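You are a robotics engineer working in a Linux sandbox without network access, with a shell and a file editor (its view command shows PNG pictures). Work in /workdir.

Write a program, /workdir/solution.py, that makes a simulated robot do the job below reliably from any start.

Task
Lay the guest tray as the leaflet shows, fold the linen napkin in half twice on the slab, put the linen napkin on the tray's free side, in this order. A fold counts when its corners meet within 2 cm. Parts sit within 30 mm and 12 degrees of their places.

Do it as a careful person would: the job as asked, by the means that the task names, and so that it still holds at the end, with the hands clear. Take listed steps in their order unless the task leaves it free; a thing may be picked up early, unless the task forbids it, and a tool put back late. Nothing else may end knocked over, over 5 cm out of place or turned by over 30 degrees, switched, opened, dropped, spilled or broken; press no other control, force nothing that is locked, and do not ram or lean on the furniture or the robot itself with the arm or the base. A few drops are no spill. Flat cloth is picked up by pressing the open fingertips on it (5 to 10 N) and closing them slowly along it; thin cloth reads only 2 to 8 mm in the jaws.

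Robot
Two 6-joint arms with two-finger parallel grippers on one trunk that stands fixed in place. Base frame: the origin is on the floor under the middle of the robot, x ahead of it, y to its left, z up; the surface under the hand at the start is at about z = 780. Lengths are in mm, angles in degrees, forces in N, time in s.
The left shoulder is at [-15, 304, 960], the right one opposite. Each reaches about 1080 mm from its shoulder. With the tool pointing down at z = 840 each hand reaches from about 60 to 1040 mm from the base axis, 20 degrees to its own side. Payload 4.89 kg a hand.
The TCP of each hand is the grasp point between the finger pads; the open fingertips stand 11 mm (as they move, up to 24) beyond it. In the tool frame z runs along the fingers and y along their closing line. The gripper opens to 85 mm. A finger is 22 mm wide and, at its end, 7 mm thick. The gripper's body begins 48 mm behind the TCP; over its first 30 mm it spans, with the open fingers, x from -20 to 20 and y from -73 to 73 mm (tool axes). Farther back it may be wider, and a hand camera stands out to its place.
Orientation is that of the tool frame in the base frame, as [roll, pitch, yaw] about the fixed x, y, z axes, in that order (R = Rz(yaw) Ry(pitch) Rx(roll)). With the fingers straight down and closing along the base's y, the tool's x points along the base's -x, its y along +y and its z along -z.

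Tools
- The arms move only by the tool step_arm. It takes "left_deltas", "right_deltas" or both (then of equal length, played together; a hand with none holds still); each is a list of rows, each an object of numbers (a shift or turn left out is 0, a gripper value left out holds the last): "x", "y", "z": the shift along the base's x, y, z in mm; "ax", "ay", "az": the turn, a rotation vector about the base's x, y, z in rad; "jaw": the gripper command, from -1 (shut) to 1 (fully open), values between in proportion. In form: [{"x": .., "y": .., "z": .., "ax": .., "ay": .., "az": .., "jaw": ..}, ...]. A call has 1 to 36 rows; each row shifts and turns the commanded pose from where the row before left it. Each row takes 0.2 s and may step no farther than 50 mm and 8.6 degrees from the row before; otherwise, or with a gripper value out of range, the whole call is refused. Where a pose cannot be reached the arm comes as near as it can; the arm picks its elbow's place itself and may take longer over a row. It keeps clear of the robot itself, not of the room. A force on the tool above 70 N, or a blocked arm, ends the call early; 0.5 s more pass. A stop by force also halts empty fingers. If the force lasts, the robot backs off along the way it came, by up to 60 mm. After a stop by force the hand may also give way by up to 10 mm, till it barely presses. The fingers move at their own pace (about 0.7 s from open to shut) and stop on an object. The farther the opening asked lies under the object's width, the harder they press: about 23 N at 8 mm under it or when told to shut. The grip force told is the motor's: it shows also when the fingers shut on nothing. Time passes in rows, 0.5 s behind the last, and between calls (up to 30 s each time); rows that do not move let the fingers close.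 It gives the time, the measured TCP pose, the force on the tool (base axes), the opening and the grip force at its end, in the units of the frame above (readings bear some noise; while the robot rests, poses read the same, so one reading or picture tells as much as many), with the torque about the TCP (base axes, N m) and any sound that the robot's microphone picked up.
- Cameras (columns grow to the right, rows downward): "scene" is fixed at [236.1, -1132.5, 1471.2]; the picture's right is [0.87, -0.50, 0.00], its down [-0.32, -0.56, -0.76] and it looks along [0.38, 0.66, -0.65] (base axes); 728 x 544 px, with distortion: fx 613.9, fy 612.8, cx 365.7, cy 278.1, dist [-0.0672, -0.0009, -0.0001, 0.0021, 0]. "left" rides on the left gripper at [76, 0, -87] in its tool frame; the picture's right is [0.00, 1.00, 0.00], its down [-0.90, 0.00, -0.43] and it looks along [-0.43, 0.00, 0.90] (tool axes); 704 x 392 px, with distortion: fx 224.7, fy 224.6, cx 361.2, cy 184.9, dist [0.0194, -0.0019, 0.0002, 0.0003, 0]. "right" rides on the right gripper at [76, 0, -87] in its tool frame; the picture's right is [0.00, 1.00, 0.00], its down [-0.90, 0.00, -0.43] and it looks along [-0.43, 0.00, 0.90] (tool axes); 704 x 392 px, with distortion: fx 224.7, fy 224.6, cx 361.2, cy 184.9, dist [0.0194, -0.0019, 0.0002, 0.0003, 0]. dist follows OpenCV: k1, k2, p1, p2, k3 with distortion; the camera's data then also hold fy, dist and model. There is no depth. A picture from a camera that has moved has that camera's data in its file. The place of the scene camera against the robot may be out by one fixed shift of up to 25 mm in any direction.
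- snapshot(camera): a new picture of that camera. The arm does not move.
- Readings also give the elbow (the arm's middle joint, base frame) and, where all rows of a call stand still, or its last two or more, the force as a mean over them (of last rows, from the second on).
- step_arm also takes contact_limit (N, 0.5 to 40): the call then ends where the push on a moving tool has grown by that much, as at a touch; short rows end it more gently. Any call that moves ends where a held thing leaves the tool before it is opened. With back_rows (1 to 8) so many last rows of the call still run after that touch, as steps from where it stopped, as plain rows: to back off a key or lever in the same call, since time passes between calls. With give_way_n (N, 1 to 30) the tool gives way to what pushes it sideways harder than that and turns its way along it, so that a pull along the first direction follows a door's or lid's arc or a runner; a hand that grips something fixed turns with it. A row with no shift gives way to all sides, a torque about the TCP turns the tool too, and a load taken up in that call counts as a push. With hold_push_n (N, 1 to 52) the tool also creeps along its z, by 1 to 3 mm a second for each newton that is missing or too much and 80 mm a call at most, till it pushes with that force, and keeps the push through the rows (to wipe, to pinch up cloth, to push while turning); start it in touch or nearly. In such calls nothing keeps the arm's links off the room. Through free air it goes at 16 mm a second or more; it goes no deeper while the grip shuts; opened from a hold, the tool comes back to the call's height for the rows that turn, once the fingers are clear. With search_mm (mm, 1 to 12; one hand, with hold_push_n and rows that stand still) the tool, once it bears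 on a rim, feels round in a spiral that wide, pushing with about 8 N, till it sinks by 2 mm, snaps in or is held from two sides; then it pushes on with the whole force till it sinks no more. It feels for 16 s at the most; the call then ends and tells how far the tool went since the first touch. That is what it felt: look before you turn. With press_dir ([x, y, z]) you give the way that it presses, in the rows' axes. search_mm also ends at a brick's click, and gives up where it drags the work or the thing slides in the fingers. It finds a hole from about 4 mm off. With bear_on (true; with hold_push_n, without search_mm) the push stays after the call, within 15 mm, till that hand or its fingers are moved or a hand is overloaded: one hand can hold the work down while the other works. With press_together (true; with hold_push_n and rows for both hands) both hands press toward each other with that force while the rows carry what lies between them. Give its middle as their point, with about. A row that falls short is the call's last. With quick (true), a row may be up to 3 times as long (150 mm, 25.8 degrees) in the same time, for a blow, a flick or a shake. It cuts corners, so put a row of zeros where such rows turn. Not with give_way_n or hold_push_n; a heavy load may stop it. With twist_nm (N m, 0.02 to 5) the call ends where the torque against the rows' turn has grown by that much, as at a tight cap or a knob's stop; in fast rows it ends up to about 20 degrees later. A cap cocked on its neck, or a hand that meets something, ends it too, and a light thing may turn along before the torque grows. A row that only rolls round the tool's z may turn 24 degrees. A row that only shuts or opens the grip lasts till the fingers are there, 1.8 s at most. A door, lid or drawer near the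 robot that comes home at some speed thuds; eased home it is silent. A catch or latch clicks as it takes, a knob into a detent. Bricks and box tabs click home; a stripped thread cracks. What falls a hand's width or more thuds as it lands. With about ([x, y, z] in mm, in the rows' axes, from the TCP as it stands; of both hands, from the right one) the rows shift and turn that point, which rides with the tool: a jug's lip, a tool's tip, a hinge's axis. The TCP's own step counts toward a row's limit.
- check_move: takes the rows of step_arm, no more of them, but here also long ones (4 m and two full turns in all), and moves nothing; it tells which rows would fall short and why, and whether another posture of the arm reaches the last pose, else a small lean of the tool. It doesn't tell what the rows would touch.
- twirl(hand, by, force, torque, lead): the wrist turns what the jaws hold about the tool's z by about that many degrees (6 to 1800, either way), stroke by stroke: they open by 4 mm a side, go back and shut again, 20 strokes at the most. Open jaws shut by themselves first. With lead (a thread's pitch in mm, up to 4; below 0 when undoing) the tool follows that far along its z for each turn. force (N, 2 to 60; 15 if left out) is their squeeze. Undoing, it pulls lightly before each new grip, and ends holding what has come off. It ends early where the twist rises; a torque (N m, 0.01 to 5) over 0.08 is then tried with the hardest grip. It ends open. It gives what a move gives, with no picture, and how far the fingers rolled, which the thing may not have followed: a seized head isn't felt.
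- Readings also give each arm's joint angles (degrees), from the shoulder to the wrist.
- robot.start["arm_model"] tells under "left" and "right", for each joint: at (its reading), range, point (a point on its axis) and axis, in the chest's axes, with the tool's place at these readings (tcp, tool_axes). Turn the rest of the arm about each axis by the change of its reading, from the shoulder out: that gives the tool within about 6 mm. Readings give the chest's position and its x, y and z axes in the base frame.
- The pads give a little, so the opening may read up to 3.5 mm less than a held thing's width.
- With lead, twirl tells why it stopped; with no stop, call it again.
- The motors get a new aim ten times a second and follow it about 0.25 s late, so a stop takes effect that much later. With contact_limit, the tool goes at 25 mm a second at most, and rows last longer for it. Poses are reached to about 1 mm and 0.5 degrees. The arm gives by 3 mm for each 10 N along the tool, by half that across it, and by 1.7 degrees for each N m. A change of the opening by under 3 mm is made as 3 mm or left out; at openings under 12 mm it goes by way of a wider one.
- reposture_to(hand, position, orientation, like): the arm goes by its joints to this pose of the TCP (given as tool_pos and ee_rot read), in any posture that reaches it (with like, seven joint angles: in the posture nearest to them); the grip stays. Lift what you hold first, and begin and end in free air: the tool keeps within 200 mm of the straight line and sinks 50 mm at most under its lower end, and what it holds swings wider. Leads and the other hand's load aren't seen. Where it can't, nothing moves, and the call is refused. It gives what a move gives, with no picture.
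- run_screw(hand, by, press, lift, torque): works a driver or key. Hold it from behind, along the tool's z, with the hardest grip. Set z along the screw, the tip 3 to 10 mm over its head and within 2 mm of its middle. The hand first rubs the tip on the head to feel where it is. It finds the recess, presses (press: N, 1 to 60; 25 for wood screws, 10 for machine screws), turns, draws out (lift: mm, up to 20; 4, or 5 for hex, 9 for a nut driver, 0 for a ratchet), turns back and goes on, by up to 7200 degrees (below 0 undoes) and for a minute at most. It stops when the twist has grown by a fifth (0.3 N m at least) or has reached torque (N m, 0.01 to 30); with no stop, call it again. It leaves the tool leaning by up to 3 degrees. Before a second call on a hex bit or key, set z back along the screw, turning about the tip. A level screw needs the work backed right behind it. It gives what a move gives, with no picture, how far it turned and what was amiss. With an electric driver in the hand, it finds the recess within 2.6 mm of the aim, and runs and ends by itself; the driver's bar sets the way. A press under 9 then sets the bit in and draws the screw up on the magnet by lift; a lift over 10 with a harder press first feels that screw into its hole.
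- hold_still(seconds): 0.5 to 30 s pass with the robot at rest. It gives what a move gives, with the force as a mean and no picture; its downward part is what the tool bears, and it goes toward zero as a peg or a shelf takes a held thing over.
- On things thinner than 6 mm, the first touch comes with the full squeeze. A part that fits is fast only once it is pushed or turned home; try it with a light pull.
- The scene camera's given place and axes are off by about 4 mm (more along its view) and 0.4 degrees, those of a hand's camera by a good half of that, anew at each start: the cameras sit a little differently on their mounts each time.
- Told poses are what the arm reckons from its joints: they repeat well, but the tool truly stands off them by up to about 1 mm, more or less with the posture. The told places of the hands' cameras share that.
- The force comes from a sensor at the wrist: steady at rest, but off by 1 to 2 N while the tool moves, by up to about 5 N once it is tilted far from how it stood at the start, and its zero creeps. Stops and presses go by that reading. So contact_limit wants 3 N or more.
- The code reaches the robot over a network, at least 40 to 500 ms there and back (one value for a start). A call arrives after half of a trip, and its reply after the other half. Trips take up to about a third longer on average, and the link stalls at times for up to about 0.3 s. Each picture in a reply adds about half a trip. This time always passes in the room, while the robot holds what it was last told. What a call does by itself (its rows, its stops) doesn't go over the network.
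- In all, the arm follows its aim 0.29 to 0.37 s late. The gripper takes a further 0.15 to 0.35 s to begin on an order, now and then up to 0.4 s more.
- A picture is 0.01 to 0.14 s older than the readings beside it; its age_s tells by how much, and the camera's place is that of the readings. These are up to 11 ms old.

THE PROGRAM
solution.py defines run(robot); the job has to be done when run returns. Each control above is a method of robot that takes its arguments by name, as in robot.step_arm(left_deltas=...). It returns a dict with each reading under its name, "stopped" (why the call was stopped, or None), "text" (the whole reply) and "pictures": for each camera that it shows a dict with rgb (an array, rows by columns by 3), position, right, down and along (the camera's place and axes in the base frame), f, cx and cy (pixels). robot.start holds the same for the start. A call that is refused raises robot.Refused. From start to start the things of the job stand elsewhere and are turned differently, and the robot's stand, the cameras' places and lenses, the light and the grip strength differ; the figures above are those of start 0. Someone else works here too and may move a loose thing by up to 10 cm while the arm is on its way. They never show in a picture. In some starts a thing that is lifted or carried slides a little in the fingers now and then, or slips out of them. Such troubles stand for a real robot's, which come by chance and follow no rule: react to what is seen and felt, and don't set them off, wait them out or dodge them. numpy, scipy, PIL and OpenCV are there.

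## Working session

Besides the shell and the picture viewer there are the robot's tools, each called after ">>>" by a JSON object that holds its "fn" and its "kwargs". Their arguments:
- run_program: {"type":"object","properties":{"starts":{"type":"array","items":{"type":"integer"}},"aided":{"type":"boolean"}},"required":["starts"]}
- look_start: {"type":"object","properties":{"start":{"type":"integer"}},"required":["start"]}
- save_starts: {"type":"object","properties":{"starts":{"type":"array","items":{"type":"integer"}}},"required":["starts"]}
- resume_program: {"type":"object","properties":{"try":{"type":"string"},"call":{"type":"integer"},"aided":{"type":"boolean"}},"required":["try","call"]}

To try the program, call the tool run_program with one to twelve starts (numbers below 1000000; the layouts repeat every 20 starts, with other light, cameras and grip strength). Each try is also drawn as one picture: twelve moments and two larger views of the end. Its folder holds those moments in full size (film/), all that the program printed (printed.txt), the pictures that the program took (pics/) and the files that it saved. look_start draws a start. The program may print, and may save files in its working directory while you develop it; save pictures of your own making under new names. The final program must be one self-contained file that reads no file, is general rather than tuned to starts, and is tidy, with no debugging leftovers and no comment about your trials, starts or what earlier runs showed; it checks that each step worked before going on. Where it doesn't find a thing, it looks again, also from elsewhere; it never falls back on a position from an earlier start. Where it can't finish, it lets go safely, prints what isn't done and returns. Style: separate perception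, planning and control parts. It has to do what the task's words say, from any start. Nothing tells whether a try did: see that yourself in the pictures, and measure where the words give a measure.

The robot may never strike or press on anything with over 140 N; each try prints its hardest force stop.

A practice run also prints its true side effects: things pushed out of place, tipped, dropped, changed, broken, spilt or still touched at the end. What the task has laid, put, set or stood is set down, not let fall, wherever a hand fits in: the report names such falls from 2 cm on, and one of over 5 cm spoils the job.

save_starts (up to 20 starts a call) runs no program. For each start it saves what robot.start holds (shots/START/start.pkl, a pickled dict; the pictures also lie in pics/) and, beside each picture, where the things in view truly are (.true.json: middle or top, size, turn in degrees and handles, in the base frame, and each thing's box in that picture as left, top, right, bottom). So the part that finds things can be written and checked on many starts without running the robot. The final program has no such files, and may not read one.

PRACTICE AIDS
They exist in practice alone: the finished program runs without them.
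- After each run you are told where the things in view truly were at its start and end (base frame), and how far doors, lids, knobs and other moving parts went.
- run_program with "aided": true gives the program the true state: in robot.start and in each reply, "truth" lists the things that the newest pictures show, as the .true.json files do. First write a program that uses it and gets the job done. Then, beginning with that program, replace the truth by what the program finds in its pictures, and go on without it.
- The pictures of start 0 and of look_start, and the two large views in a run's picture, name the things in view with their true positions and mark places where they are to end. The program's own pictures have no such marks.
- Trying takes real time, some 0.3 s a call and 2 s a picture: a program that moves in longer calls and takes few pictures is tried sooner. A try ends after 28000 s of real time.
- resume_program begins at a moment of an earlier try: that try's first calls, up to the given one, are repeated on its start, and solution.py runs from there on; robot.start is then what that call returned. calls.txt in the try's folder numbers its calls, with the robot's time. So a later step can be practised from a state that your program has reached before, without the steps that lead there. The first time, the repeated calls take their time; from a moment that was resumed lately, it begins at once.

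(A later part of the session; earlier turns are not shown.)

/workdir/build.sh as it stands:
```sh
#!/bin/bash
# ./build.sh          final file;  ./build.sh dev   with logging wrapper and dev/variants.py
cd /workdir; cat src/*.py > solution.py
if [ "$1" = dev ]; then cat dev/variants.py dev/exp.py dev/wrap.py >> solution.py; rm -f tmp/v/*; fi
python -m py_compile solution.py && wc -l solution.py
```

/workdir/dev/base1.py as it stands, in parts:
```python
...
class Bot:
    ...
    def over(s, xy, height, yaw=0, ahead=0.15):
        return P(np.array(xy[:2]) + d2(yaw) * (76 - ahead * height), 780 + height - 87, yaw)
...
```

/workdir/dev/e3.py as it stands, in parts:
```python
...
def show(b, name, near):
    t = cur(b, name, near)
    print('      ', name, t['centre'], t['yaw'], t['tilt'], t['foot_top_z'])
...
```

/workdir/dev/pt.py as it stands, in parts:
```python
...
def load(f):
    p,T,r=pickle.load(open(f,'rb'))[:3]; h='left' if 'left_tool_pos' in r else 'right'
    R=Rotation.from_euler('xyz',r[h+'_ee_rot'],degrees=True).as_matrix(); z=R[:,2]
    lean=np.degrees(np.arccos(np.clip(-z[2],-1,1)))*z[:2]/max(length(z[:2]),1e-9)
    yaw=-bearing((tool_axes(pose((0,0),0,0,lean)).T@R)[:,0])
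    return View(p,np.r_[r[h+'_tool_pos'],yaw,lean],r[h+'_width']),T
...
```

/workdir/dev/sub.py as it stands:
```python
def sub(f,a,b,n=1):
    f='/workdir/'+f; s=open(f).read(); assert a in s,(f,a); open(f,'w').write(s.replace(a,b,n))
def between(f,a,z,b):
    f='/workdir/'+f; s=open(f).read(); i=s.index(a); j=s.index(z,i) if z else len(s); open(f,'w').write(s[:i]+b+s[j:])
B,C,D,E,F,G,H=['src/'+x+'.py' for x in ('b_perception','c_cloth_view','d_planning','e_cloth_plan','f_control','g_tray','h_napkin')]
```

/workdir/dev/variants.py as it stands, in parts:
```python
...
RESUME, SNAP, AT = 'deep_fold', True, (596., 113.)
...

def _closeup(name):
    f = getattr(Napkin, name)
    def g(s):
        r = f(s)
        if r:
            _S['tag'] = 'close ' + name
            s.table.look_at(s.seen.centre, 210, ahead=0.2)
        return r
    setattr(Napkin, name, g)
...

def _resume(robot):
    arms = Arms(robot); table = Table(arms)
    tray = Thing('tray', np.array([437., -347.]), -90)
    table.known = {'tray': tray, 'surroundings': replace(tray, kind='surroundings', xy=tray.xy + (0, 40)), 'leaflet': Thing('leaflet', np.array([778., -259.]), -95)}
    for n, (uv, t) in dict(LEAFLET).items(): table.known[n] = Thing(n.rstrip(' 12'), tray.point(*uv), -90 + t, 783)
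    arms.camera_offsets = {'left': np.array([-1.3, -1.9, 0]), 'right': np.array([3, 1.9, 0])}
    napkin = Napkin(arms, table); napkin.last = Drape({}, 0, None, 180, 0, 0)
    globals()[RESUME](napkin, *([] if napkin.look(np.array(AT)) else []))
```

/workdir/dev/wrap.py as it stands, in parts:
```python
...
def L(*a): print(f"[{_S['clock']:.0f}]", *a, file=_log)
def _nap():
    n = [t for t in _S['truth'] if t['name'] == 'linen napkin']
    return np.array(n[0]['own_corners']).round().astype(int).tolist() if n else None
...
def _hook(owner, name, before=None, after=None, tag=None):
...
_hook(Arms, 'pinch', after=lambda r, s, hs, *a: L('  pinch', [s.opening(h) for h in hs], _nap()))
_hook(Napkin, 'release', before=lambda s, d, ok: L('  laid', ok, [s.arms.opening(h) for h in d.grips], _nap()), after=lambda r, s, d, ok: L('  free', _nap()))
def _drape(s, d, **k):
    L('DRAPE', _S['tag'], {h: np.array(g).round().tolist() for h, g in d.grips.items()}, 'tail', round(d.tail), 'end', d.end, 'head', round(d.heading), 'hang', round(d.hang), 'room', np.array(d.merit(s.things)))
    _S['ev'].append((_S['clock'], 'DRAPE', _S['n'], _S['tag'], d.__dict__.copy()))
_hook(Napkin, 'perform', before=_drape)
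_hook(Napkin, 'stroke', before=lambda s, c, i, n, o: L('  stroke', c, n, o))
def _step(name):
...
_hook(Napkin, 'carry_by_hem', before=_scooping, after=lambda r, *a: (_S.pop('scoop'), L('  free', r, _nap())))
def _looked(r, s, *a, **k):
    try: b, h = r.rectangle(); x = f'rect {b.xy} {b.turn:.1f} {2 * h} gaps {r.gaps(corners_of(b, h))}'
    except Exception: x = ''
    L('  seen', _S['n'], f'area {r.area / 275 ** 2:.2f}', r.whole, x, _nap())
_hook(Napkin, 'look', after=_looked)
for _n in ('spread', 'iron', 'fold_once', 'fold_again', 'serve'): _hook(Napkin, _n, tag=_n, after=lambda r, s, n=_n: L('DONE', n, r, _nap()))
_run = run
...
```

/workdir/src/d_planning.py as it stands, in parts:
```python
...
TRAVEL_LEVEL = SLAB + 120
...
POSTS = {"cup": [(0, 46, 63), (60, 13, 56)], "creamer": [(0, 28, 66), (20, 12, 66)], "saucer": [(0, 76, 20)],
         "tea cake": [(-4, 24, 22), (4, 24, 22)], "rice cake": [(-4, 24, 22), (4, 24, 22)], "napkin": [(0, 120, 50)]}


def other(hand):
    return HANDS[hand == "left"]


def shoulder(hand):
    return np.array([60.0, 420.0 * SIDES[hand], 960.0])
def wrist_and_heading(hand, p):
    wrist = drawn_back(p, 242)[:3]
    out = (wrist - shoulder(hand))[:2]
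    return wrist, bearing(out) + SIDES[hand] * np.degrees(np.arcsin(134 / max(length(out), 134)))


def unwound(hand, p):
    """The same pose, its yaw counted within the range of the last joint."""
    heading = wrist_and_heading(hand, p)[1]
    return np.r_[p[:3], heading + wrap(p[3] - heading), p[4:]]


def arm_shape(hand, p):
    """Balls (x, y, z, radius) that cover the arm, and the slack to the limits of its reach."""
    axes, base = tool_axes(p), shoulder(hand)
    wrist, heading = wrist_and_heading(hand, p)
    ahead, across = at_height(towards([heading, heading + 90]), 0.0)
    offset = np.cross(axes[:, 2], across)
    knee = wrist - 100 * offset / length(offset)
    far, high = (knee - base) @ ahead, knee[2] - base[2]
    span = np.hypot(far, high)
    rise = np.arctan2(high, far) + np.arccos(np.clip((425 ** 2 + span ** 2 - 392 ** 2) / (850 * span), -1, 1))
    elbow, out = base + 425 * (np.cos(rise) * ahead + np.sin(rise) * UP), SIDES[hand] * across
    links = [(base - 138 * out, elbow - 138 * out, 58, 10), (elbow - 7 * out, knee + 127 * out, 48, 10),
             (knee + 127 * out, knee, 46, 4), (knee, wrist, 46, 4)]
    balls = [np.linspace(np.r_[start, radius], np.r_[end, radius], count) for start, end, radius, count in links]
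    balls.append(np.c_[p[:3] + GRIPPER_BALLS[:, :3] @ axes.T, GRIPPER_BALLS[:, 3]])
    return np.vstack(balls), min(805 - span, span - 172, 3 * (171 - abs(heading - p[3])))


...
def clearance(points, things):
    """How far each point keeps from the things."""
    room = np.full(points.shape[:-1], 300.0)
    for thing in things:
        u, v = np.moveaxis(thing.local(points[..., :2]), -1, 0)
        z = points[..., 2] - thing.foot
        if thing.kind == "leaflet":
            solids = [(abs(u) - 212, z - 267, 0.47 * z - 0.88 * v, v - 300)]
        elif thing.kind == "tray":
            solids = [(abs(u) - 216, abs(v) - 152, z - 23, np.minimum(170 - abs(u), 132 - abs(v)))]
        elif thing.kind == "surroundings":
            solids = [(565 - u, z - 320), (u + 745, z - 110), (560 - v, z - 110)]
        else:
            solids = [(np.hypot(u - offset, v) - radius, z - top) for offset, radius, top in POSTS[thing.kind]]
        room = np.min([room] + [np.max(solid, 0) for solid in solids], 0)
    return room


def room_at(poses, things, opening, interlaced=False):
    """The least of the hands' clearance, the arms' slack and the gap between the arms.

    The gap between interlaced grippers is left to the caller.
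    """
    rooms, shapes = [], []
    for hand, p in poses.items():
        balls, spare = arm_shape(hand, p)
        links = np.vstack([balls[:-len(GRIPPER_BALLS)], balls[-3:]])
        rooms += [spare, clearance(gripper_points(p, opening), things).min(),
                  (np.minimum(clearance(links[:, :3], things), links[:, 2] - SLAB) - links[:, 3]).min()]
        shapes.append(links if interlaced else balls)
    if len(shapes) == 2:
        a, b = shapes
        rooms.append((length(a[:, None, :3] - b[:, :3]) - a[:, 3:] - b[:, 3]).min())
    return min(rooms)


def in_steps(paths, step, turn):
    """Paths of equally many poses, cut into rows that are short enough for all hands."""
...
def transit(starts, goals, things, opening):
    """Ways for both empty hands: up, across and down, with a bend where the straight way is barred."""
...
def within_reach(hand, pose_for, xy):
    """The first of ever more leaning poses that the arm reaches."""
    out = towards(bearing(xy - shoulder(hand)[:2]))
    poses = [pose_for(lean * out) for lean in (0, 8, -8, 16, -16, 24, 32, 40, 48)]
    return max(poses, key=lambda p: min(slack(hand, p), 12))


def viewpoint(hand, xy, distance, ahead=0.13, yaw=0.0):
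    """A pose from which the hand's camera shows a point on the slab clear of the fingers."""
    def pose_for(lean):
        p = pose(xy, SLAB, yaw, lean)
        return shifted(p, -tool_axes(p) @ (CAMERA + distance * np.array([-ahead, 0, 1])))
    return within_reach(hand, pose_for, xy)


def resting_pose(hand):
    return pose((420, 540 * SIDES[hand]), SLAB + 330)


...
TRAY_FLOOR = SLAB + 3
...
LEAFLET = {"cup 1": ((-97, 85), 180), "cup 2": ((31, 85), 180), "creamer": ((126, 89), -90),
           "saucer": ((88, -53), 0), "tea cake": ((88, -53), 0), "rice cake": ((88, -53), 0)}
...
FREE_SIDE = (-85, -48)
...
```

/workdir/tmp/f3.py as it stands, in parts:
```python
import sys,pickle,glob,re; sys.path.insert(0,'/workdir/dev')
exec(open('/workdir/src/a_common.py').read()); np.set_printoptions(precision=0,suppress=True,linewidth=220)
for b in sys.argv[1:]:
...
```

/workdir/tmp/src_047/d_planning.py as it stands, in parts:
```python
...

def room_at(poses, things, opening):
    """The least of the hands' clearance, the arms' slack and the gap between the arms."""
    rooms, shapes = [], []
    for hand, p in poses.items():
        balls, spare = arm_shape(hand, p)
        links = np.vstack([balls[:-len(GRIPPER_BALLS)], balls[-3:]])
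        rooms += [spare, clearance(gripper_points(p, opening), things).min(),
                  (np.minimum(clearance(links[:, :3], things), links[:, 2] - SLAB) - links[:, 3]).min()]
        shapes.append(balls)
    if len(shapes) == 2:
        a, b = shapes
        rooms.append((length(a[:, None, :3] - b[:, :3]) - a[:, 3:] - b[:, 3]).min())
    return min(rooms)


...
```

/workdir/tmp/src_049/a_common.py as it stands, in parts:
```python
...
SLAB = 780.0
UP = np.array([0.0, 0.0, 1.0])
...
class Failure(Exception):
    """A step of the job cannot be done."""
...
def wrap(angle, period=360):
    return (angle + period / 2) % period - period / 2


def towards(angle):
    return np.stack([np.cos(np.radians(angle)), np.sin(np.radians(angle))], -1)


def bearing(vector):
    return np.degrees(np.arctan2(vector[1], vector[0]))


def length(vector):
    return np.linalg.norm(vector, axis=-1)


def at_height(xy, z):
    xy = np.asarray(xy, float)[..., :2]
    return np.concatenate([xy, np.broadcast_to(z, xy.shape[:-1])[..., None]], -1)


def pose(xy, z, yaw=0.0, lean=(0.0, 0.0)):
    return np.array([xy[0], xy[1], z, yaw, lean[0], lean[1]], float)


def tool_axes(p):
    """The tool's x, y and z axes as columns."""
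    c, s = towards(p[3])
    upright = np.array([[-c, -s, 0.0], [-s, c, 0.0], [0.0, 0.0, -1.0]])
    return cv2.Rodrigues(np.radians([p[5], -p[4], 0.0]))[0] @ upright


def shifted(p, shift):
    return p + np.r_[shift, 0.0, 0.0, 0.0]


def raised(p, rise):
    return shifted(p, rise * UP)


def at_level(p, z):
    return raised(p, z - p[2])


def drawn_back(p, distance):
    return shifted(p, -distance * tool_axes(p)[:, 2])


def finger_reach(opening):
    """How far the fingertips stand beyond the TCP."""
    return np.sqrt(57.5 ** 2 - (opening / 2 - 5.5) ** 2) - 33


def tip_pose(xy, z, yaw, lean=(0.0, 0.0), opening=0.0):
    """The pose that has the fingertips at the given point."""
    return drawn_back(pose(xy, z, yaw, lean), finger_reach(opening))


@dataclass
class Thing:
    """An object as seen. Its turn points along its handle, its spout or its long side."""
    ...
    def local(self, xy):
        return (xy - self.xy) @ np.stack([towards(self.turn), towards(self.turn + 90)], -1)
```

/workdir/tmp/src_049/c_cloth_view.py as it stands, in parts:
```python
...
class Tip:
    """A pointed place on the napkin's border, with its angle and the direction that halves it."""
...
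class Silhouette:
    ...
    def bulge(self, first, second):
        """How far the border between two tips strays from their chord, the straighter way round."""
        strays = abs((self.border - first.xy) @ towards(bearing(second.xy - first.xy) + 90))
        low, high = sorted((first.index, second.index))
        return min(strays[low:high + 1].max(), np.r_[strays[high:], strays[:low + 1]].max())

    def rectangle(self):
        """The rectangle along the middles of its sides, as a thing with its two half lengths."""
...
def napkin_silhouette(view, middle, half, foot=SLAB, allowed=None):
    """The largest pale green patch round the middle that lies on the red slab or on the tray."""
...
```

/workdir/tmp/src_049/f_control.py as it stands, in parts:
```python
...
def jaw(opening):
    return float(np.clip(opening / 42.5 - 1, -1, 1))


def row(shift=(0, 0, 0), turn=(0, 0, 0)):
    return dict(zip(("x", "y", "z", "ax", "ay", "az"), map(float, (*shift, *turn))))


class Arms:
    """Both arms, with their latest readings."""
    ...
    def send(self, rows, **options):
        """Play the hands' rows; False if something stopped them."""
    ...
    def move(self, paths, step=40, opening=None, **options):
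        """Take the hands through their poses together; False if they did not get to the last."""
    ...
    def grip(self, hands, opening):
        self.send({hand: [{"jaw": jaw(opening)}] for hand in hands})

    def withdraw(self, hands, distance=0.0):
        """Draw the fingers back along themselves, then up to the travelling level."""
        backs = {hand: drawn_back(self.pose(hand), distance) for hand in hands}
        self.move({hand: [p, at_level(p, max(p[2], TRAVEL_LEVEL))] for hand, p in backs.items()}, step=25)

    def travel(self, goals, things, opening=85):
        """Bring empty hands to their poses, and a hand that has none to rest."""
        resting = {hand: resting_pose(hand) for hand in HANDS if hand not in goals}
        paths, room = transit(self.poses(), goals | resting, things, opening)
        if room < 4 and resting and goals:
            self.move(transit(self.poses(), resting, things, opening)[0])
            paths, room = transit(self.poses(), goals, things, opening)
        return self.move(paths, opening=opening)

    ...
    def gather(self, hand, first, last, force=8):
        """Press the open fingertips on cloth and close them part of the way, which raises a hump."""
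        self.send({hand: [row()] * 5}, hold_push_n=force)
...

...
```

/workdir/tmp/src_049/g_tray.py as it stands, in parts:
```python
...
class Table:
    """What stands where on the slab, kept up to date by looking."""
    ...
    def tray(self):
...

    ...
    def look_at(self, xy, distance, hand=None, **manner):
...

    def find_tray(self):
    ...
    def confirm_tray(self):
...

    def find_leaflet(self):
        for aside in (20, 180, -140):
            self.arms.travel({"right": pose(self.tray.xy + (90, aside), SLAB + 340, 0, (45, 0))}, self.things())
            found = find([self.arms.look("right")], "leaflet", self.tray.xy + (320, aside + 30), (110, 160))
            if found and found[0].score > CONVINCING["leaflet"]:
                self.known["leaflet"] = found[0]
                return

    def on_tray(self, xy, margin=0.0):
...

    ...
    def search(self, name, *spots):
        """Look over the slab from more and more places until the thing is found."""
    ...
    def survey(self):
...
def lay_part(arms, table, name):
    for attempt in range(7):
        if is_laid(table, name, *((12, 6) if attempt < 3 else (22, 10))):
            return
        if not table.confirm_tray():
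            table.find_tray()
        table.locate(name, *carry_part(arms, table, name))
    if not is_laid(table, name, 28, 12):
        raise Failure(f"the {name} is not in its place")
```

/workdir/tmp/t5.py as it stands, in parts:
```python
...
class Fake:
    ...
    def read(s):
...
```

```bash
cd /workdir && cp -r src tmp/src_058 && cat > src/e_cloth_plan.py <<'E'
# ---------------------------------------------------------------- planning: the napkin

NAPKIN = 275.0
BITE = 40.0
# How much of the twice folded napkin stands between the jaws as a fin, and how the hands then lean.
FIN, FIN_PITCH = 41.0, 30.0


def bench_of(tray):
    """The middle of the slab's stretch left of the tray, which both hands reach."""
    return np.array([max(tray.xy[0] + 35, 545), tray.xy[1] + 460])


def corners_of(box, half):
    return np.array([box.point(*(half * signs)) for signs in ((1, 1), (-1, 1), (-1, -1), (1, -1))])


@dataclass
class Drape:
    """Pinch cloth, lift it, turn it and lay it down, so that it trails behind the hands.

    grips holds each hand's (x, y, yaw). The cloth lies toward `tail` from them and hangs down by
    `hang`. It is laid by moving toward `heading`, dragged by `drag`, until the hands are at `end`,
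    `rest` above the slab. The fingers lean toward each other by `splay` and back by `pitch`.
    """
    grips: dict
    tail: float
    end: np.ndarray
    heading: float
    hang: float
    drag: float
    height: float = 40
    rest: float = 24
    pitch: float = 0
    splay: float = 0
    slack: float = 0
    bites: int = 1

    @property
    def middle(self):
        return np.mean([grip[:2] for grip in self.grips.values()], 0)

    @property
    def span(self):
        return sum(length(grip[:2] - self.middle) for grip in self.grips.values())

    @property
    def laid_centre(self):
        return self.end - self.hang / 2 * towards(self.heading)

    def poses(self, xy, z, turned, stretch=0.0, laid=0.0, opening=0.0):
        turn = turned * wrap(self.heading + 180 - self.tail)
        frame, poses = Thing("napkin", xy, turn), {}
        for hand, (x, y, yaw) in self.grips.items():
            offset = (x, y) - self.middle
            point = frame.point(*(offset + stretch / 2 * offset / max(length(offset), 1)))
            lean = self.splay * (xy - point) / max(length(offset), 1) - self.pitch * laid * towards(self.heading)
            ridge = towards(yaw + turn)
            free = np.outer(ridge, ridge) if opening else np.eye(2)
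            poses[hand] = within_reach(
                hand, lambda more: tip_pose(point, z, yaw + turn, free @ (lean + more), opening), point)
        return poses

    def hover(self, z):
        return self.poses(self.middle, z, 0, opening=BITE)

    def slackening(self):
        """The hands' shifts that leave enough cloth between them for their inner fingers to gather."""
        return {hand: self.slack * (self.middle - grip[:2]) / max(self.span, 1) for hand, grip in self.grips.items()}

    def lifting(self, stretch=0.0):
        top = SLAB + self.hang + self.height
        start = self.end - (self.hang + self.drag + 20) * towards(self.heading)
        return [self.poses(self.middle, SLAB + 60, 0, stretch)] + [
            self.poses(self.middle + (start - self.middle) * share, top, share, stretch) for share in (0, 0.33, 0.67, 1)]

    def laying(self, stretch=0.0):
        heights = self.hang * np.array([1, 0.92, 0.62, 0.25, 0])
        backs = heights + self.drag * np.array([1, 0.7, 0.25, 0.1, 0]) - [0, 0, 12, 12, 0]
        return [self.poses(self.end - back * towards(self.heading), SLAB + z, 1, stretch, laid)
                for back, z, laid in zip(backs, heights + [12, 0, 0, 0, self.rest], (0, 0.1, 0.5, 0.9, 1))]

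    def merit(self, things):
        """The least room on the way, up to what is ample, and that less a little for turning and leaning."""
        first = self.hover(SLAB + 5)
        slackened = {hand: shifted(first[hand], at_height(shift, 0.0)) for hand, shift in self.slackening().items()}
        room = min(room_at(first, things, BITE), room_at(slackened, things, BITE), 20)
        for poses in self.lifting(-self.slack) + self.laying() if room > 0 else ():
            room = min(room, room_at(poses, things, 0))
        awkward = sum(abs(p[3]) / 60 + length(p[4:]) / 2 for p in first.values())
        askew = abs(wrap(self.heading, 180)) / 10 * (len(first) - 1)
        return room, room - awkward - askew - abs(wrap(self.heading + 180 - self.tail)) / 30


def best_drape(drapes, things, flips=(0, 180)):
    """The best of the drapes, with each hand either way round; None if there is no room for any."""
    options = []
    for drape in drapes:
        for turns in product(flips, repeat=len(drape.grips)):
            grips = {hand: (x, y, unwound(hand, pose((x, y), SLAB, yaw + turn))[3])
                     for (hand, (x, y, yaw)), turn in zip(drape.grips.items(), turns)}
            room, merit = replace(drape, grips=grips).merit(things)
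            if room > 0:
                options.append((merit, replace(drape, grips=grips)))
    return max(options, key=lambda option: option[0])[1] if options else None


def tip_grip(tip):
    """Where a tip of the cloth is pinched, and the yaw that closes the jaws along it."""
    return (*(tip.xy + 30 * towards(tip.inward)), tip.inward + 90)


def plan_hang(tips, bench, things):
    """Lift the cloth by the first tip that a hand can take, and draw it out on the bench."""
    ends = (((-100, 85), 125), ((-100, -105), -125))
    for tip in tips:
        drape = best_drape([Drape({hand: tip_grip(tip)}, tip.inward, bench + end, heading, 345, 25, height=100)
                            for hand in HANDS for end, heading in ends], things)
        if drape:
            return drape
    raise Failure("the napkin is out of reach")


def two_handed(first, second, tails, centre, hang, drag, headings, **manner):
    """Drapes with the two grips, that leave the middle of what hangs near the centre."""
    return [Drape(dict(zip(hands, (first, second))), tail, centre + (hang / 2 - 15) * towards(heading) + (drag / 4, 0),
                  heading, hang, drag, **manner)
            for hands in (HANDS, HANDS[::-1]) for tail in tails for heading in headings
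            if abs(wrap(heading + 180 - tail)) < 100]


def plan_by_tips(first, second, centre, bench, things, over=False):
    """Lift the cloth by two tips and lay it on the bench, with the same face up or turned over."""
    across = bearing(second.xy - first.xy) + 90
    body = (centre - first.xy) @ towards(across)
    tails = [across + turn + 180 * over for turn, sign in ((0, 1), (180, -1)) if sign * body > -20]
    square = replace(second, inward=across + 180 * (abs(wrap(second.inward - across)) > 90))
    for tip, splay in ((second, 0), (second, 14), (square, 14)):
        drape = best_drape(two_handed(tip_grip(first), tip_grip(tip), tails, bench, 238, 45, (0, 180, -25, 25, 155, 205),
                                      splay=splay, slack=np.clip(length(tip.xy - first.xy) - 200, 0, 30)), things)
        if drape:
            return drape
    return None


def plan_spread(seen, anchor, bench, things):
    """Lift the cloth by the anchor tip and one that may be the next corner, or else lies on its hem."""
    def span(tip):
        return length(tip.xy - anchor.xy)

    tips = [tip for tip in seen.tips(160) if 130 < span(tip) < NAPKIN + 15]
    hems = [tip for tip in tips if span(tip) > NAPKIN - 50 and tip.angle < 140 and seen.bulge(anchor, tip) < 22]
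    corners = [tip for tip in tips if tip.angle < 108]
    shoulders = [tip for tip in tips if seen.bulge(anchor, tip) < 14]
    ranked = (sorted(hems, key=lambda tip: tip.angle + seen.bulge(anchor, tip))
              + sorted(corners, key=lambda tip: tip.angle) + sorted(shoulders, key=span)[::-1])
    return next(filter(None, (plan_by_tips(anchor, tip, seen.centre, bench, things) for tip in ranked)), None)


def plan_turning_over(seen, bench, things):
    """Lift the open cloth by its best two corners and lay it the other way up, which brings tucks on top."""
    corners = corners_of(*seen.rectangle())
    gaps, inwards = np.maximum(seen.gaps(corners), 0), bearing((seen.centre - corners).T)
    tips = [Tip(corner + gap * towards(inward), 90, inward, 0) for corner, gap, inward in zip(corners, gaps, inwards)]
    return next(filter(None, (plan_by_tips(tips[i - 1], tips[i], seen.centre, bench, things, over=True)
                              for i in np.argsort(gaps + np.roll(gaps, 1)))), None)


def plan_stroke(xy, inward, things):
    """The hand, and its pose above the point, that opens its fingertips along a corner's diagonal."""
    drape = best_drape([Drape({hand: (*xy, inward + 90)}, inward, xy + 30 * towards(inward), inward + 180, 20, 0)
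                        for hand in HANDS], things)
    return drape.hover(SLAB + 70) if drape else {}


def plan_first_fold(box, half, smooth_side, bench, things):
    """Lift the middle line by its ends and lay both halves down together, the smoother one below."""
    for headings in ((18, 198), (0, 180, 35, 215)):
        drapes = []
        for axis, sign in product((0, 1), (1, -1)):
            line, below = box.turn + 90 * axis, box.turn + 90 * axis + 90 * sign
            smooth = np.cos(np.radians(below - smooth_side))
            middle = box.xy + smooth * (half[1 - axis] - NAPKIN / 2 + 2) * towards(below)
            grips = [(*(middle + end * (half[axis] - 18) * towards(line)), line) for end in (1, -1)]
            drapes += two_handed(*grips, [below + 180], bench, 116, 150, headings, pitch=10, rest=7)
        drape = (best_drape([drape for drape in drapes if abs(wrap(drape.tail - smooth_side)) > 120], things)
                 or best_drape(drapes, things))
        if drape:
            return drape
    return None


def plan_second_fold(box, half, tray, things):
    """Lift the strip's middle by its ends, the cameras outward, and lay it in line with the tray's free side."""
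    line = wrap(box.turn + 90, 180)
    near, far = (box.xy + end * (half[1] - 18) * towards(line) for end in (-1, 1))
    return best_drape([Drape({"right": (*near, line), "left": (*far, line + 180)}, line + 90,
                             tray.point(u, FREE_SIDE[1]), tray.turn, NAPKIN / 2 - FIN, 90,
                             rest=16, pitch=FIN_PITCH, splay=15, bites=BITES) for u in (-355, -320)], things, flips=(0,))


def fin_pose(xy, z, heading, splay=0.0, opening=0.0):
    """The right hand's pose on the fin of a napkin that it tows toward the heading."""
    lean = splay * towards(heading + 90) - FIN_PITCH * towards(heading)
    return tip_pose(xy, SLAB + z, heading + 90, lean, opening)


def plan_handover(drape):
    """The right hand's open jaws at the fin's middle: first clear of the left hand, then upright."""
    middle = drape.end - 4 * towards(drape.heading + 90)
    return [fin_pose(middle, 17, drape.heading, splay, 20) for splay in (24, 0)]


def plan_tow(start, tray):
    """The low way on which the right hand draws the napkin over the tray's rim onto its free side."""
    first, last = tray.local(start)[0] + 20, FREE_SIDE[0] + NAPKIN / 4 - FIN + 6
    return [fin_pose(tray.point(u, FREE_SIDE[1] - 7), z, tray.turn)
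            for u, z in ((first, 20), (-255, 40), (-120, 40), (last - 25, 24), (last, 17))]

E
cat > src/h_napkin.py <<'E'
# ---------------------------------------------------------------- the job: the napkin

class Napkin:
    """Spreads, folds and serves the napkin, and looks at it after every move."""

    def __init__(self, arms, table):
        self.arms, self.table = arms, table
        self.seen, self.last = None, None

    @property
    def things(self):
        return self.table.things("napkin")

    @property
    def bench(self):
        return bench_of(self.table.tray)

    def look(self, xy, distance=400, **manner):
        table = self.table
        for _ in range(3):
            foot, ground = (TRAY_FLOOR, table.on_tray) if table.on_tray(xy) else (SLAB, table.is_slab)
            seen = napkin_silhouette(table.look_at(xy, distance, ahead=0.17, **manner), xy, 300, foot, ground)
            if seen and seen.whole:
                break
            if not seen:
                table.overviews.clear()
                table.search("napkin", xy)
            xy, distance = seen.centre if seen else table.known["napkin"].xy, 470
        if not seen:
            raise Failure("the napkin is not to be seen")
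        self.seen, table.known["napkin"] = seen, Thing("napkin", seen.centre)
        return seen

    def measure(self):
        """The napkin's rectangle from two opposite sides, which cancels the camera's offset."""
        (first, half), (second, other_half) = (self.look(self.seen.centre, 380, hand="left", yaw=yaw).rectangle()
                                               for yaw in (90, -90))
        turn = first.turn + wrap(second.turn - first.turn, 90) / 2
        return replace(first, xy=(first.xy + second.xy) / 2, turn=turn), (half + other_half) / 2

    def carry(self, drape, stretch=False):
        """Pinch, lift and lay the cloth. Returns the hands that laid it and still hold it."""
        arms, hands = self.arms, list(drape.grips)

        def follow(way, **options):
            return arms.move({hand: [poses[hand] for poses in way] for hand in hands}, **options)

        if not arms.travel(drape.hover(SLAB + 70), self.things, BITE):
            return []
        follow([drape.hover(SLAB + 6)], step=20)
        if not arms.pinch(drape.slackening(), drape.bites):
            return []
        more = -drape.slack
        if not (follow(drape.lifting(more)[:1], step=20) and arms.holding(hands)):
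            follow([drape.poses(drape.middle, SLAB + 12, 0, more)], step=20)
            return []
        if follow(drape.lifting(more)[1:], step=30) and arms.holding(hands) and stretch:
            follow(drape.lifting(345 - drape.span)[-1:], step=1.6, contact_limit=3.5)
            more = length(fingertips(arms.pose(hands[0])) - fingertips(arms.pose(hands[1]))) - drape.span - 8
            follow(drape.lifting(more)[-1:])
        for _ in hands:
            if follow(drape.laying(more), step=22) or not any(arms.holding([hand]) for hand in hands):
                break
        return [hand for hand in hands if arms.holding([hand])]

    def set_tips_down(self, hands, centre):
        """Set held tips down moving inward, and stroke them out, so that they are not tucked under."""
        paths, shifts = {}, {}
        for hand in hands:
            p = self.arms.pose(hand)
            tip, closing = fingertips(p), towards(p[3] + 90)
            out = closing * np.clip(1.5 * (closing @ towards(bearing(tip - centre))), -1, 1)
            lean = towards(p[3]) * (towards(p[3]) @ p[4:])
            paths[hand] = [tip_pose(tip - back * out, SLAB + z, p[3], lean) for back, z in ((0, 18), (14, 5))]
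            shifts[hand] = 39 * out
        self.arms.move(paths, step=6)
        self.arms.smooth(shifts, 0, 50)

    def let_go(self, drape, laid):
        self.arms.withdraw(drape.grips, 35)
        self.last = drape if laid else self.last
        self.look(drape.laid_centre if laid else self.seen.centre)

    def lay_out(self, drape):
        holding = self.carry(drape, stretch=len(drape.grips) == 2)
        if holding:
            self.set_tips_down(holding, drape.laid_centre)
        else:
            self.arms.grip(drape.grips, 30)
        self.let_go(drape, bool(holding))

    def blunt_corners(self, limit):
        """The corners that the cloth does not fill, each with its gap."""
        corners = corners_of(*self.seen.rectangle())
        return [(corner, gap) for corner, gap in zip(corners, self.seen.gaps(corners)) if gap > limit]

    def stroke(self, corner, inset, opening):
        inward = bearing(self.seen.centre - corner)
        for hand, above in plan_stroke(corner + inset * towards(inward), inward, self.things).items():
            self.arms.travel({hand: above}, self.things, opening)
            self.arms.move({hand: [raised(above, -62)]}, step=20)
            self.arms.smooth({hand: max(inset - 42, 10) * towards(inward + 180)}, opening, 70, 6)
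            self.arms.withdraw([hand], 30)

    def iron(self):
        """Stroke curled corners out; True if all of them then show."""
        for inset, opening, limit in ((52, 0, 7), (40, 26, 9), (35, 0, 9)):
            corners = self.blunt_corners(limit)
            for corner, gap in corners:
                self.stroke(corner, max(inset, 2 * gap + 10), opening)
            if corners:
                self.look(self.seen.centre)
            if not self.lies_open() or self.blunt_corners(22) and opening:
                return False
        return not self.blunt_corners(12)

    def lies_open(self):
        return self.seen.area > 0.86 * NAPKIN ** 2 and self.seen.rectangle()[1][1] > NAPKIN / 2 - 12

    def tips_toward(self, direction):
        return sorted(self.seen.tips(), key=lambda tip: tip.angle / 3 - tip.xy @ towards(direction))

    def spread(self):
        """Hang the napkin by tips until it lies open: what trails behind a drape is a true corner."""
        spreads, self.last = 0, None
        for _ in range(16):
            on_bench = self.last and length(self.seen.centre - self.bench) < 200
            if on_bench and self.lies_open() and self.iron():
                return
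            drape = plan_turning_over(self.seen, self.bench, self.things) if self.lies_open() else None
            tips = self.tips_toward(self.last.heading + 180 if on_bench else 90)
            if not drape and on_bench and (spreads < 4 or self.seen.area > 0.7 * NAPKIN ** 2):
                drape = plan_spread(self.seen, tips[0], self.bench, self.things)
            spreads = spreads + 1 if drape else 0
            self.lay_out(drape or plan_hang(tips, self.bench, self.things))
        raise Failure("the napkin does not lie open")

    def has_shape(self, sides, spare, gap):
        """Whether the napkin was last seen as a full rectangle with these sides."""
        excess = 2 * self.seen.rectangle()[1] - sides
        return -16 < excess.min() and excess.max() < spare and not self.blunt_corners(gap)

    def fold_once(self):
        drape = plan_first_fold(*self.measure(), self.last.heading + 180, self.bench, self.things)
        if not drape:
            return False
        holding = self.carry(drape)
        self.arms.grip(HANDS, 30)
        self.let_go(drape, bool(holding))
        return len(holding) == 2 and self.has_shape((NAPKIN, NAPKIN / 2), 12, 14)

    def fold_again(self):
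        """Fold the strip, and leave the right hand open round the middle of its fin."""
        arms = self.arms
        self.table.check_tray()
        drape = plan_second_fold(*self.measure(), self.table.tray, self.things)
        if not drape:
            return False
        holding = self.carry(drape)
        if len(holding) == 2:
            beside, upright = plan_handover(drape)
            arms.grip(["right"], 20)
            arms.move({"right": [beside]}, step=8)
            arms.grip(["left"], 20)
            arms.withdraw(["left"], 50)
            arms.move({"right": [upright]}, step=8)
            self.last = drape
            arms.travel({"left": viewpoint("left", drape.laid_centre + (0, 40), 300)}, self.things, rest=False)
            self.seen = napkin_silhouette(arms.look("left"), drape.laid_centre, 150, SLAB, self.table.is_slab)
            return True
        arms.grip(HANDS, 30)
        self.let_go(drape, bool(holding))
        return False

    def serve(self):
        arms, table = self.arms, self.table
        arms.travel({"left": resting_pose("left")}, self.things, rest=False)
        arms.grip(["right"], 0)
        held = arms.holding(["right"]) and arms.move({"right": plan_tow(self.last.end, table.tray)}, step=16)
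        last = fingertips(arms.pose("right"))
        arms.grip(["right"], 20)
        arms.withdraw(["right"], 50)
        table.check_tray()
        self.look(last - 30 * towards(self.last.heading), 260)
        return held


def run(robot):
    arms = Arms(robot)
    table = Table(arms)
    try:
        table.survey()
        for name in LEAFLET:
            lay_part(arms, table, name)
        napkin = Napkin(arms, table)
        napkin.look(table.known["napkin"].xy, 360)
        for _ in range(4):
            napkin.spread()
            if napkin.fold_once() and napkin.fold_again() and napkin.serve():
                break
        else:
            raise Failure("the napkin is not on the tray")
    except (Failure, robot.Refused) as trouble:
        print(f"Not finished: {trouble}")
    arms.travel({}, table.things())
E
python - <<'E'
exec(open('/workdir/dev/sub.py').read())
sub('src/a_common.py','''@dataclass
class Thing:''','''def fingertips(p):
    """Where the shut fingertips are, seen from above."""
    return drawn_back(p, -finger_reach(0))[:2]


@dataclass
class Thing:''')
between(F,'    def travel(self',None,'''    def travel(self, goals, things, opening=85, rest=True):
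        """Bring empty hands to their poses; a hand that has none goes to rest, or else stays."""
        resting = {hand: resting_pose(hand) for hand in HANDS if rest and hand not in goals}
        paths, room = transit(self.poses(), goals | resting, things, opening)
        if room < 4 and resting and goals:
            self.move(transit(self.poses(), resting, things, opening)[0])
            paths, room = transit(self.poses(), goals, things, opening)
        return self.move(paths, opening=opening)

    def press(self, rows, force=8):
        """Come down on cloth, and play the hands' rows while pressing on it."""
        for part in ({hand: [row()] * 5 for hand in rows}, rows):
            self.send(part, hold_push_n=force, press_dir=[0, 0, -1])

    def bite(self, shifts, last):
        """Press the open fingertips on cloth, shift them and close them along it, which raises a ridge."""
        closing = [{"jaw": jaw(opening)} for opening in np.linspace(BITE - 4, 12, 6)]
        closing += [{"jaw": jaw(0)}] if last and SHUT else [row()] * 2
        self.press({hand: [row(at_height(shift / 3, 0.0))] * 3 + closing for hand, shift in shifts.items()})
        self.send({hand: [row((3 if last else 5) * UP), row(), row()] for hand in shifts})
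        self.grip(shifts, 0 if last else BITE + 2)

    def pinch(self, shifts, bites):
        """Gather a ridge bite by bite, and once more for a hand that hardly has any; True if all hold it."""
        for bite in range(bites):
            self.bite(shifts, bite == bites - 1)
        weak = {hand: np.zeros(2) for hand in shifts if self.opening(hand) < 1.3}
        if weak:
            self.send({hand: [row(2 * UP), {"jaw": jaw(BITE)}] for hand in weak})
            self.bite(weak, True)
        return self.holding(shifts)

    def holding(self, hands):
        return all(0.6 < self.opening(hand) < 16 for hand in hands)

    def smooth(self, shifts, first, last, force=8):
        """Press the fingertips on cloth and open them along it, while the hands shift."""
        openings = np.linspace(first + 14, last, int((last - first) / 6))
        self.press({hand: [dict(row(at_height(shift / len(openings), 0.0)), jaw=jaw(opening)) for opening in openings]
                    + [row()] * 3 for hand, shift in shifts.items()}, force)

''')
sub(D,'''def room_at(poses, things, opening, interlaced=False):
    """The least of the hands' clearance, the arms' slack and the gap between the arms.

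    The gap between interlaced grippers is left to the caller.
    """''','''def room_at(poses, things, opening):
    """The least of the hands' clearance, the arms' slack and the gap between the arms."""''')
sub(D,"shapes.append(links if interlaced else balls)","shapes.append(balls)")
sub(D,'''def other(hand):
    return HANDS[hand == "left"]


''','')
sub(G,'''    def find_leaflet(self):''','''    def check_tray(self):
        """Look at the tray again; where it has been moved, what stands on it has moved along."""
        before = self.tray
        riding = {name: thing for name, thing in self.known.items() if thing.kind in POSTS and self.on_tray(thing.xy)}
        if not self.confirm_tray():
            self.find_tray()
        if length(self.tray.xy - before.xy) > 8:
            for name, thing in riding.items():
                self.known[name] = replace(thing, xy=self.tray.point(*before.local(thing.xy)),
                                           turn=thing.turn + self.tray.turn - before.turn)

    def find_leaflet(self):''')
sub(G,'''        if not table.confirm_tray():
            table.find_tray()
        table.locate''','''        table.check_tray()
        table.locate''')
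W='dev/wrap.py'
between(W,"_hook(Napkin, 'release'","def _drape","""_hook(Arms, 'bite', after=lambda r, s, hs, last: L('    bite', [s.opening(h) for h in hs], _nap()))
_hook(Napkin, 'carry', after=lambda r, s, d, **k: L('  laid', r, [s.arms.opening(h) for h in d.grips], _nap(), 'W', _worst()))
def _worst():
    C = np.array(_nap() or [[0, 0, 0]], float); return length(C[:, None] - C).max().round()
""")
sub(W,"_hook(Napkin, 'perform', before=_drape)","_hook(Napkin, 'carry', before=_drape)")
between(W,"_hook(Napkin, 'stroke'","def _looked","""_hook(Napkin, 'stroke', before=lambda s, c, n, o: L('  stroke', c, round(n), o))
class _Late(Failure): pass
def _cap(s, d):
    if _S['clock'] > CAP: raise _Late('dev time cap')
_hook(Napkin, 'lay_out', before=_cap)
""")
sub(W,"L('DONE', n, r, _nap())","L('DONE', n, r, _nap(), 'W', _worst())")
sub(W,"def _drape(s, d, **k):","def _drape(s, d, *a, **k):")
s=open('/workdir/dev/variants.py').read().split('\n')
s[0]="VARIANTS = [dict(BITES=3, SHUT=1), dict(BITES=3, SHUT=0)]"
s[1]="RESUME, SNAP, AT, CAP = None, False, (596., 113.), 430"
s='\n'.join(s)
i=s.index('def _closeup'); j=s.index('def _resume')
open('/workdir/dev/variants.py','w').write(s[:i]+s[j:])
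open('/workdir/dev/exp.py','w').write('')
E
grep -n "other(" src/*.py; ./build.sh dev; cat tmp/t5.py | head -60
```

```text
1523 solution.py
exec(open('dev/pt.py').read()); exec(''.join(open(f'src/{n}').read() for n in ('d_planning.py','e_cloth_plan.py','f_control.py','g_tray.py','h_napkin.py')))
class Fake:
    class Refused(Exception): pass
    def __init__(s):
        s.p={h:[resting_pose(h)[:3],tool_axes(resting_pose(h)),85,0.] for h in HANDS}; s.start=s.read(); s.t=0
    def read(s):
        r={'stopped':None}
        for h,(p,R,w,y) in s.p.items():
            r|={h+'_tool_pos':p.copy(),h+'_ee_rot':Rotation.from_matrix(R).as_euler('xyz',degrees=True),h+'_width':max(w,2),h+'_torque':np.zeros(3),h+'_ft_force':np.zeros(3),h+'_joint angles':[0]*6+[y*SIDES[h]]}
        return r
    def step_arm(s,**k):
        for h in HANDS:
            rows=k.get(h+'_deltas',[]); assert len(rows)<=36
            for r in rows[:12 if 'contact_limit' in k else 99]:
                d=np.array([r.get(c,0) for c in 'xyz']); a=np.array([r.get(c,0) for c in ('ax','ay','az')]); assert length(d)<=50 and length(a)<=0.15,(d,a)
                s.p[h][0]=s.p[h][0]+d; s.p[h][1]=Rotation.from_rotvec(a).as_matrix()@s.p[h][1]; s.p[h][3]+=np.degrees(a[2])
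                if 'jaw' in r: s.p[h][2]=(r['jaw']+1)*42.5
        s.t+=0.5+0.2*max(len(k.get(h+'_deltas',[])) for h in HANDS)
        return s.read()|({'stopped':'x'} if 'contact_limit' in k else {})
def sil(f):
    v,T=load(f); c=np.array([t for t in T if t['name']=='linen napkin'][0]['centre'][:2]); return napkin_silhouette(v,c,300)
def moved(s,c,a=0):
    fr=Thing('',np.array(c,float),a); return Silhouette(np.array([fr.point(*p) for p in s.border-s.centre]),s.area,fr.xy,True)
def ok(f):
    try: load(f); return True
    except KeyError: return False
F=[f for f in sorted(glob.glob('runs/01[015]*/p*.pkl'))[:8]+sorted(glob.glob('runs/039*/p*.pkl')) if ok(f)]
kite,_,tri,flat,_,_,rect,sq=[sil(f) for f in F]
if rect.area<sq.area: rect,sq=sq,rect
heap=sil(glob.glob('runs/040_start23/p011*')[0])
for txy in ((400,-260),(500,-210),(603,-409),(400,-410),(603,-210)):
    rb=Fake(); arms=Arms(rb); tb=Table(arms); tray=tb.known['tray']=Thing('tray',np.array(txy,float),-90)
    tb.known['leaflet']=Thing('leaflet',tray.point(-100,278),-90)
    for n,(uv,t) in LEAFLET.items(): tb.known[n]=Thing(n.rstrip(' 12'),tray.point(*uv),-90+t,783)
    N=Napkin(arms,tb); N.look=lambda *a,**k:None; B=N.bench; print('tray',txy)
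    def do(tag,f,**k):
        t0=time.time(); d=f(); t1=time.time()-t0
        if not d: print('   ',tag,'NONE'); return
        t=rb.t; N.perform(d,**k); print('   ',tag,{h:np.round(g).tolist() for h,g in d.grips.items()},'head',d.heading,'end',d.end,np.array(d.merit(N.things)),'cpu %.1f %.1f sim %.0f'%(t1,time.time()-t0-t1,rb.t-t)); return d
    N.seen=moved(heap,tray.xy+(-50,-420)); d=do('hang',lambda:plan_hang(N.tips_toward(90),B,N.things))
    d0=d; N.seen=moved(kite,d.end-160*towards(125),-72); d=do('diag',lambda:plan_spread(N.seen,N.tips_toward(305)[0],B,N.things),stretch=True)
    d=d or replace(d0,heading=0); N.seen=moved(tri,d.end-60*towards(d.heading),d.heading+180); d=do('edge',lambda:plan_spread(N.seen,N.tips_toward(d.heading+180)[0],B,N.things),stretch=True)
    N.seen=moved(flat,B,d.heading); print('    flat',N.is_flat()); d=do('f1',lambda:plan_first_fold(*N.seen.rectangle(),d.heading+180,B,N.things))
    N.seen=moved(rect,B,d.heading-10); d=do('f2',lambda:plan_second_fold(*N.seen.rectangle(),B,N.things))
    N.seen=moved(sq,d.end-50*towards(d.heading),d.heading); [do('serve',lambda:plan_serving(*N.seen.rectangle(),d.end+(0,k),tray,N.things)) for k in (70,-70) for globals()['CARRY'] in ((0,30,82),(45,0,82))]; N.seen=moved(flat,B,0); N.iron()
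```

```bash
cd /workdir && python - <<'E'
exec(open('/workdir/dev/sub.py').read())
sub(H,'''        for _ in hands:
            if follow(drape.laying(more), step=22) or not any(arms.holding([hand]) for hand in hands):
                break
''','''        for _ in hands:
            if not any(arms.holding([hand]) for hand in hands) or follow(drape.laying(more), step=22):
                break
''')
E
cat > tmp/t20.py <<'E'
exec(open('dev/pt.py').read()); exec(''.join(open(f'src/{n}').read() for n in ('d_planning.py','e_cloth_plan.py')))
BITES=3
for txy in ((400,-260),(400,-210),(500,-210),(603,-210),(603,-409),(400,-410),(437,-347)):
    tray=Thing('tray',np.array(txy,float),-90); things=[tray,replace(tray,kind='surroundings'),Thing('leaflet',tray.point(-100,278),-90)]+[Thing(n.rstrip(' 12'),tray.point(*uv),-90+t,783+{'tea cake':6,'rice cake':28}.get(n,0)) for n,(uv,t) in LEAFLET.items()]
    B=bench_of(tray); print(txy)
    for sm in (0,180):
        d=plan_first_fold(Thing('n',B+(10,0),3.),np.array([136.,135]),sm,B,things)
        c=d.end-(67-14)*towards(d.heading)
        out=[]
        for dt,dc in ((0,0),(-6,15),(6,-15)):
            e=plan_second_fold(Thing('n',c+dc,d.heading+90+dt),np.array([136.,67.5]),tray,things)
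            out.append(e and (round(e.merit(things)[0]),round(tray.local(e.end)[0]),[np.round(p[4:]).tolist() for p in e.hover(785).values()]))
        print('  ',d.heading,c.round(),round(d.merit(things)[0]),out)
    e=plan_second_fold(Thing('n',c,d.heading+90),np.array([136.,67.5]),tray,things)
    if not e: continue
    last=e.laying()[-1]; a,b=plan_handover(e); up=at_level(drawn_back(last['left'],50),TRAVEL_LEVEL)
    vp=viewpoint('left',e.laid_centre+(0,40),300)
    p1,r1=transit({'left':up,'right':b},{'left':vp},things,85); p2,r2=transit({'left':vp,'right':b},{'left':resting_pose('left')},things,85)
    print('   hand',[round(room_at(x,things,20)) for x in ({'left':last['left'],'right':a},{'left':up,'right':b})],round(r1),round(r2),'tow',[round(room_at({'right':p},things,0)) for p in in_steps([[b]+plan_tow(e.end,tray)],30,8)[0]],last['right'][4:],last['left'][4:])
E
python tmp/t20.py
```

```text
(400, -260)
   18 [573. 197.] 19 [None, None, None]
   198 [592. 203.] 13 [None, None, None]
(400, -210)
   18 [573. 247.] 19 [None, None, None]
   198 [592. 253.] 12 [None, None, None]
(500, -210)
   18 [573. 247.] 20 [None, None, None]
   198 [592. 253.] 15 [None, None, None]
(603, -210)
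   18 [666. 247.] 20 [None, None, None]
   18 [666. 247.] 20 [None, None, None]
(603, -409)
   18 [666.  48.] 12 [(12, -355, [[14.0, 5.0], [-14.0, -5.0]]), (12, -355, [[15.0, 3.0], [-15.0, -3.0]]), (12, -355, [[14.0, 6.0], [-14.0, -6.0]])]
   198 [685.  54.] 12 [(12, -355, [[14.0, 5.0], [-14.0, -5.0]]), (12, -355, [[15.0, 3.0], [-15.0, -3.0]]), (12, -355, [[14.0, 6.0], [-14.0, -6.0]])]
   hand [12, -8] 12 12 tow [40, 43, 45, 31, 28, 14, 14, 14, 20, 44, 44, 30, 10] [15. 30.] [-15.  30.]
(400, -410)
   18 [573.  47.] 12 [(12, -355, [[14.0, 5.0], [-14.0, -5.0]]), (12, -355, [[15.0, 3.0], [-15.0, -3.0]]), (12, -355, [[14.0, 6.0], [-14.0, -6.0]])]
   198 [592.  53.] 12 [(12, -355, [[14.0, 5.0], [-14.0, -5.0]]), (12, -355, [[15.0, 3.0], [-15.0, -3.0]]), (12, -355, [[14.0, 6.0], [-14.0, -6.0]])]
   hand [12, -8] 12 12 tow [40, 43, 45, 31, 28, 14, 14, 14, 20, 23, 21, 22, 10] [10.6 23.3] [-15.  30.]
(437, -347)
   18 [573. 110.] 20 [(16, -320, [[14.0, 5.0], [-14.0, -5.0]]), (16, -320, [[15.0, 3.0], [-15.0, -3.0]]), (16, -320, [[14.0, 6.0], [-14.0, -6.0]])]
   198 [592. 116.] 13 [(16, -320, [[14.0, 5.0], [-14.0, -5.0]]), (16, -320, [[15.0, 3.0], [-15.0, -3.0]]), (16, -320, [[14.0, 6.0], [-14.0, -6.0]])]
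   hand [13, -8] 14 14 tow [40, 37, 26, 28, 14, 14, 14, 20, 44, 44, 30, 10] [15. 30.] [-15.  30.]
```

```bash
cd /workdir && python - <<'E'
exec(open('/workdir/dev/sub.py').read())
sub(D,'''    return np.vstack(balls), min(805 - span, span - 172, 3 * (171 - abs(heading - p[3])))''','''    wound = p[3] - heading + wrap(bearing(-offset @ axes) - p[3] + heading)
    return np.vstack(balls), min(805 - span, span - 172, 3 * (172 - abs(wound)))''')
E
cat > tmp/t21.py <<'E'
exec(open('dev/pt.py').read()); exec(''.join(open(f'src/{n}').read() for n in ('d_planning.py','e_cloth_plan.py')))
import glob
for f in sorted(glob.glob('runs/058*/p*.pkl'))+sorted(glob.glob('runs/047_start62/p*.pkl'))[:14]:
    pic,T,r=pickle.load(open(f,'rb')); hand=[k for k in r if 'tool_pos' in k][0].split('_')[0]
    axes=Rotation.from_euler('xyz',r[hand+'_ee_rot'],degrees=True).as_matrix()
    lean=np.degrees(np.arccos(np.clip(-axes[2,2],-1,1)))*towards(bearing(axes[:,2])); yaw=-bearing(tool_axes(pose((0,0),0,0,lean)).T@axes[:,0])
    p=np.r_[r[hand+'_tool_pos'],yaw,lean]; w,h=wrist_and_heading(hand,p); across=at_height(towards(h+90),0.); off=np.cross(axes[:,2],across)
    print(hand,lean.round(),round(yaw-h,1),round(bearing(-off@axes),1),r[hand+'_joint angles'][6])
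E
python tmp/t21.py
```

```text
left [0. 0.] 16.9 16.9 16.9
left [ 0. -0.] 106.4 106.4 106.3
left [-0.  0.] -72.1 -72.1 -72.1
right [0. 0.] -3.5 -3.5 3.6
right [45.  0.] 7.8 5.5 -5.4
left [-0.  0.] 119.6 119.6 119.6
left [-0.  0.] -51.3 -51.3 -51.3
right [-0. -0.] -125.3 -125.3 125.2
right [-0. -0.] 47.4 47.4 -47.4
right [0. 0.] 9.8 9.8 -9.8
left [7. 0.] -55.0 -55.2 -55.2
right [-0.  0.] -3.9 -3.9 3.9
right [ 0. -0.] 9.6 9.6 -9.6
left [ -4. -50.] -7.7 -12.1 -12.1
right [-0.  0.] 23.8 23.8 -23.8
right [0. 0.] 68.0 68.0 -68.0
left [-0.  0.] 24.0 24.0 24.0
left [-0.  0.] 18.9 18.9 18.9
```

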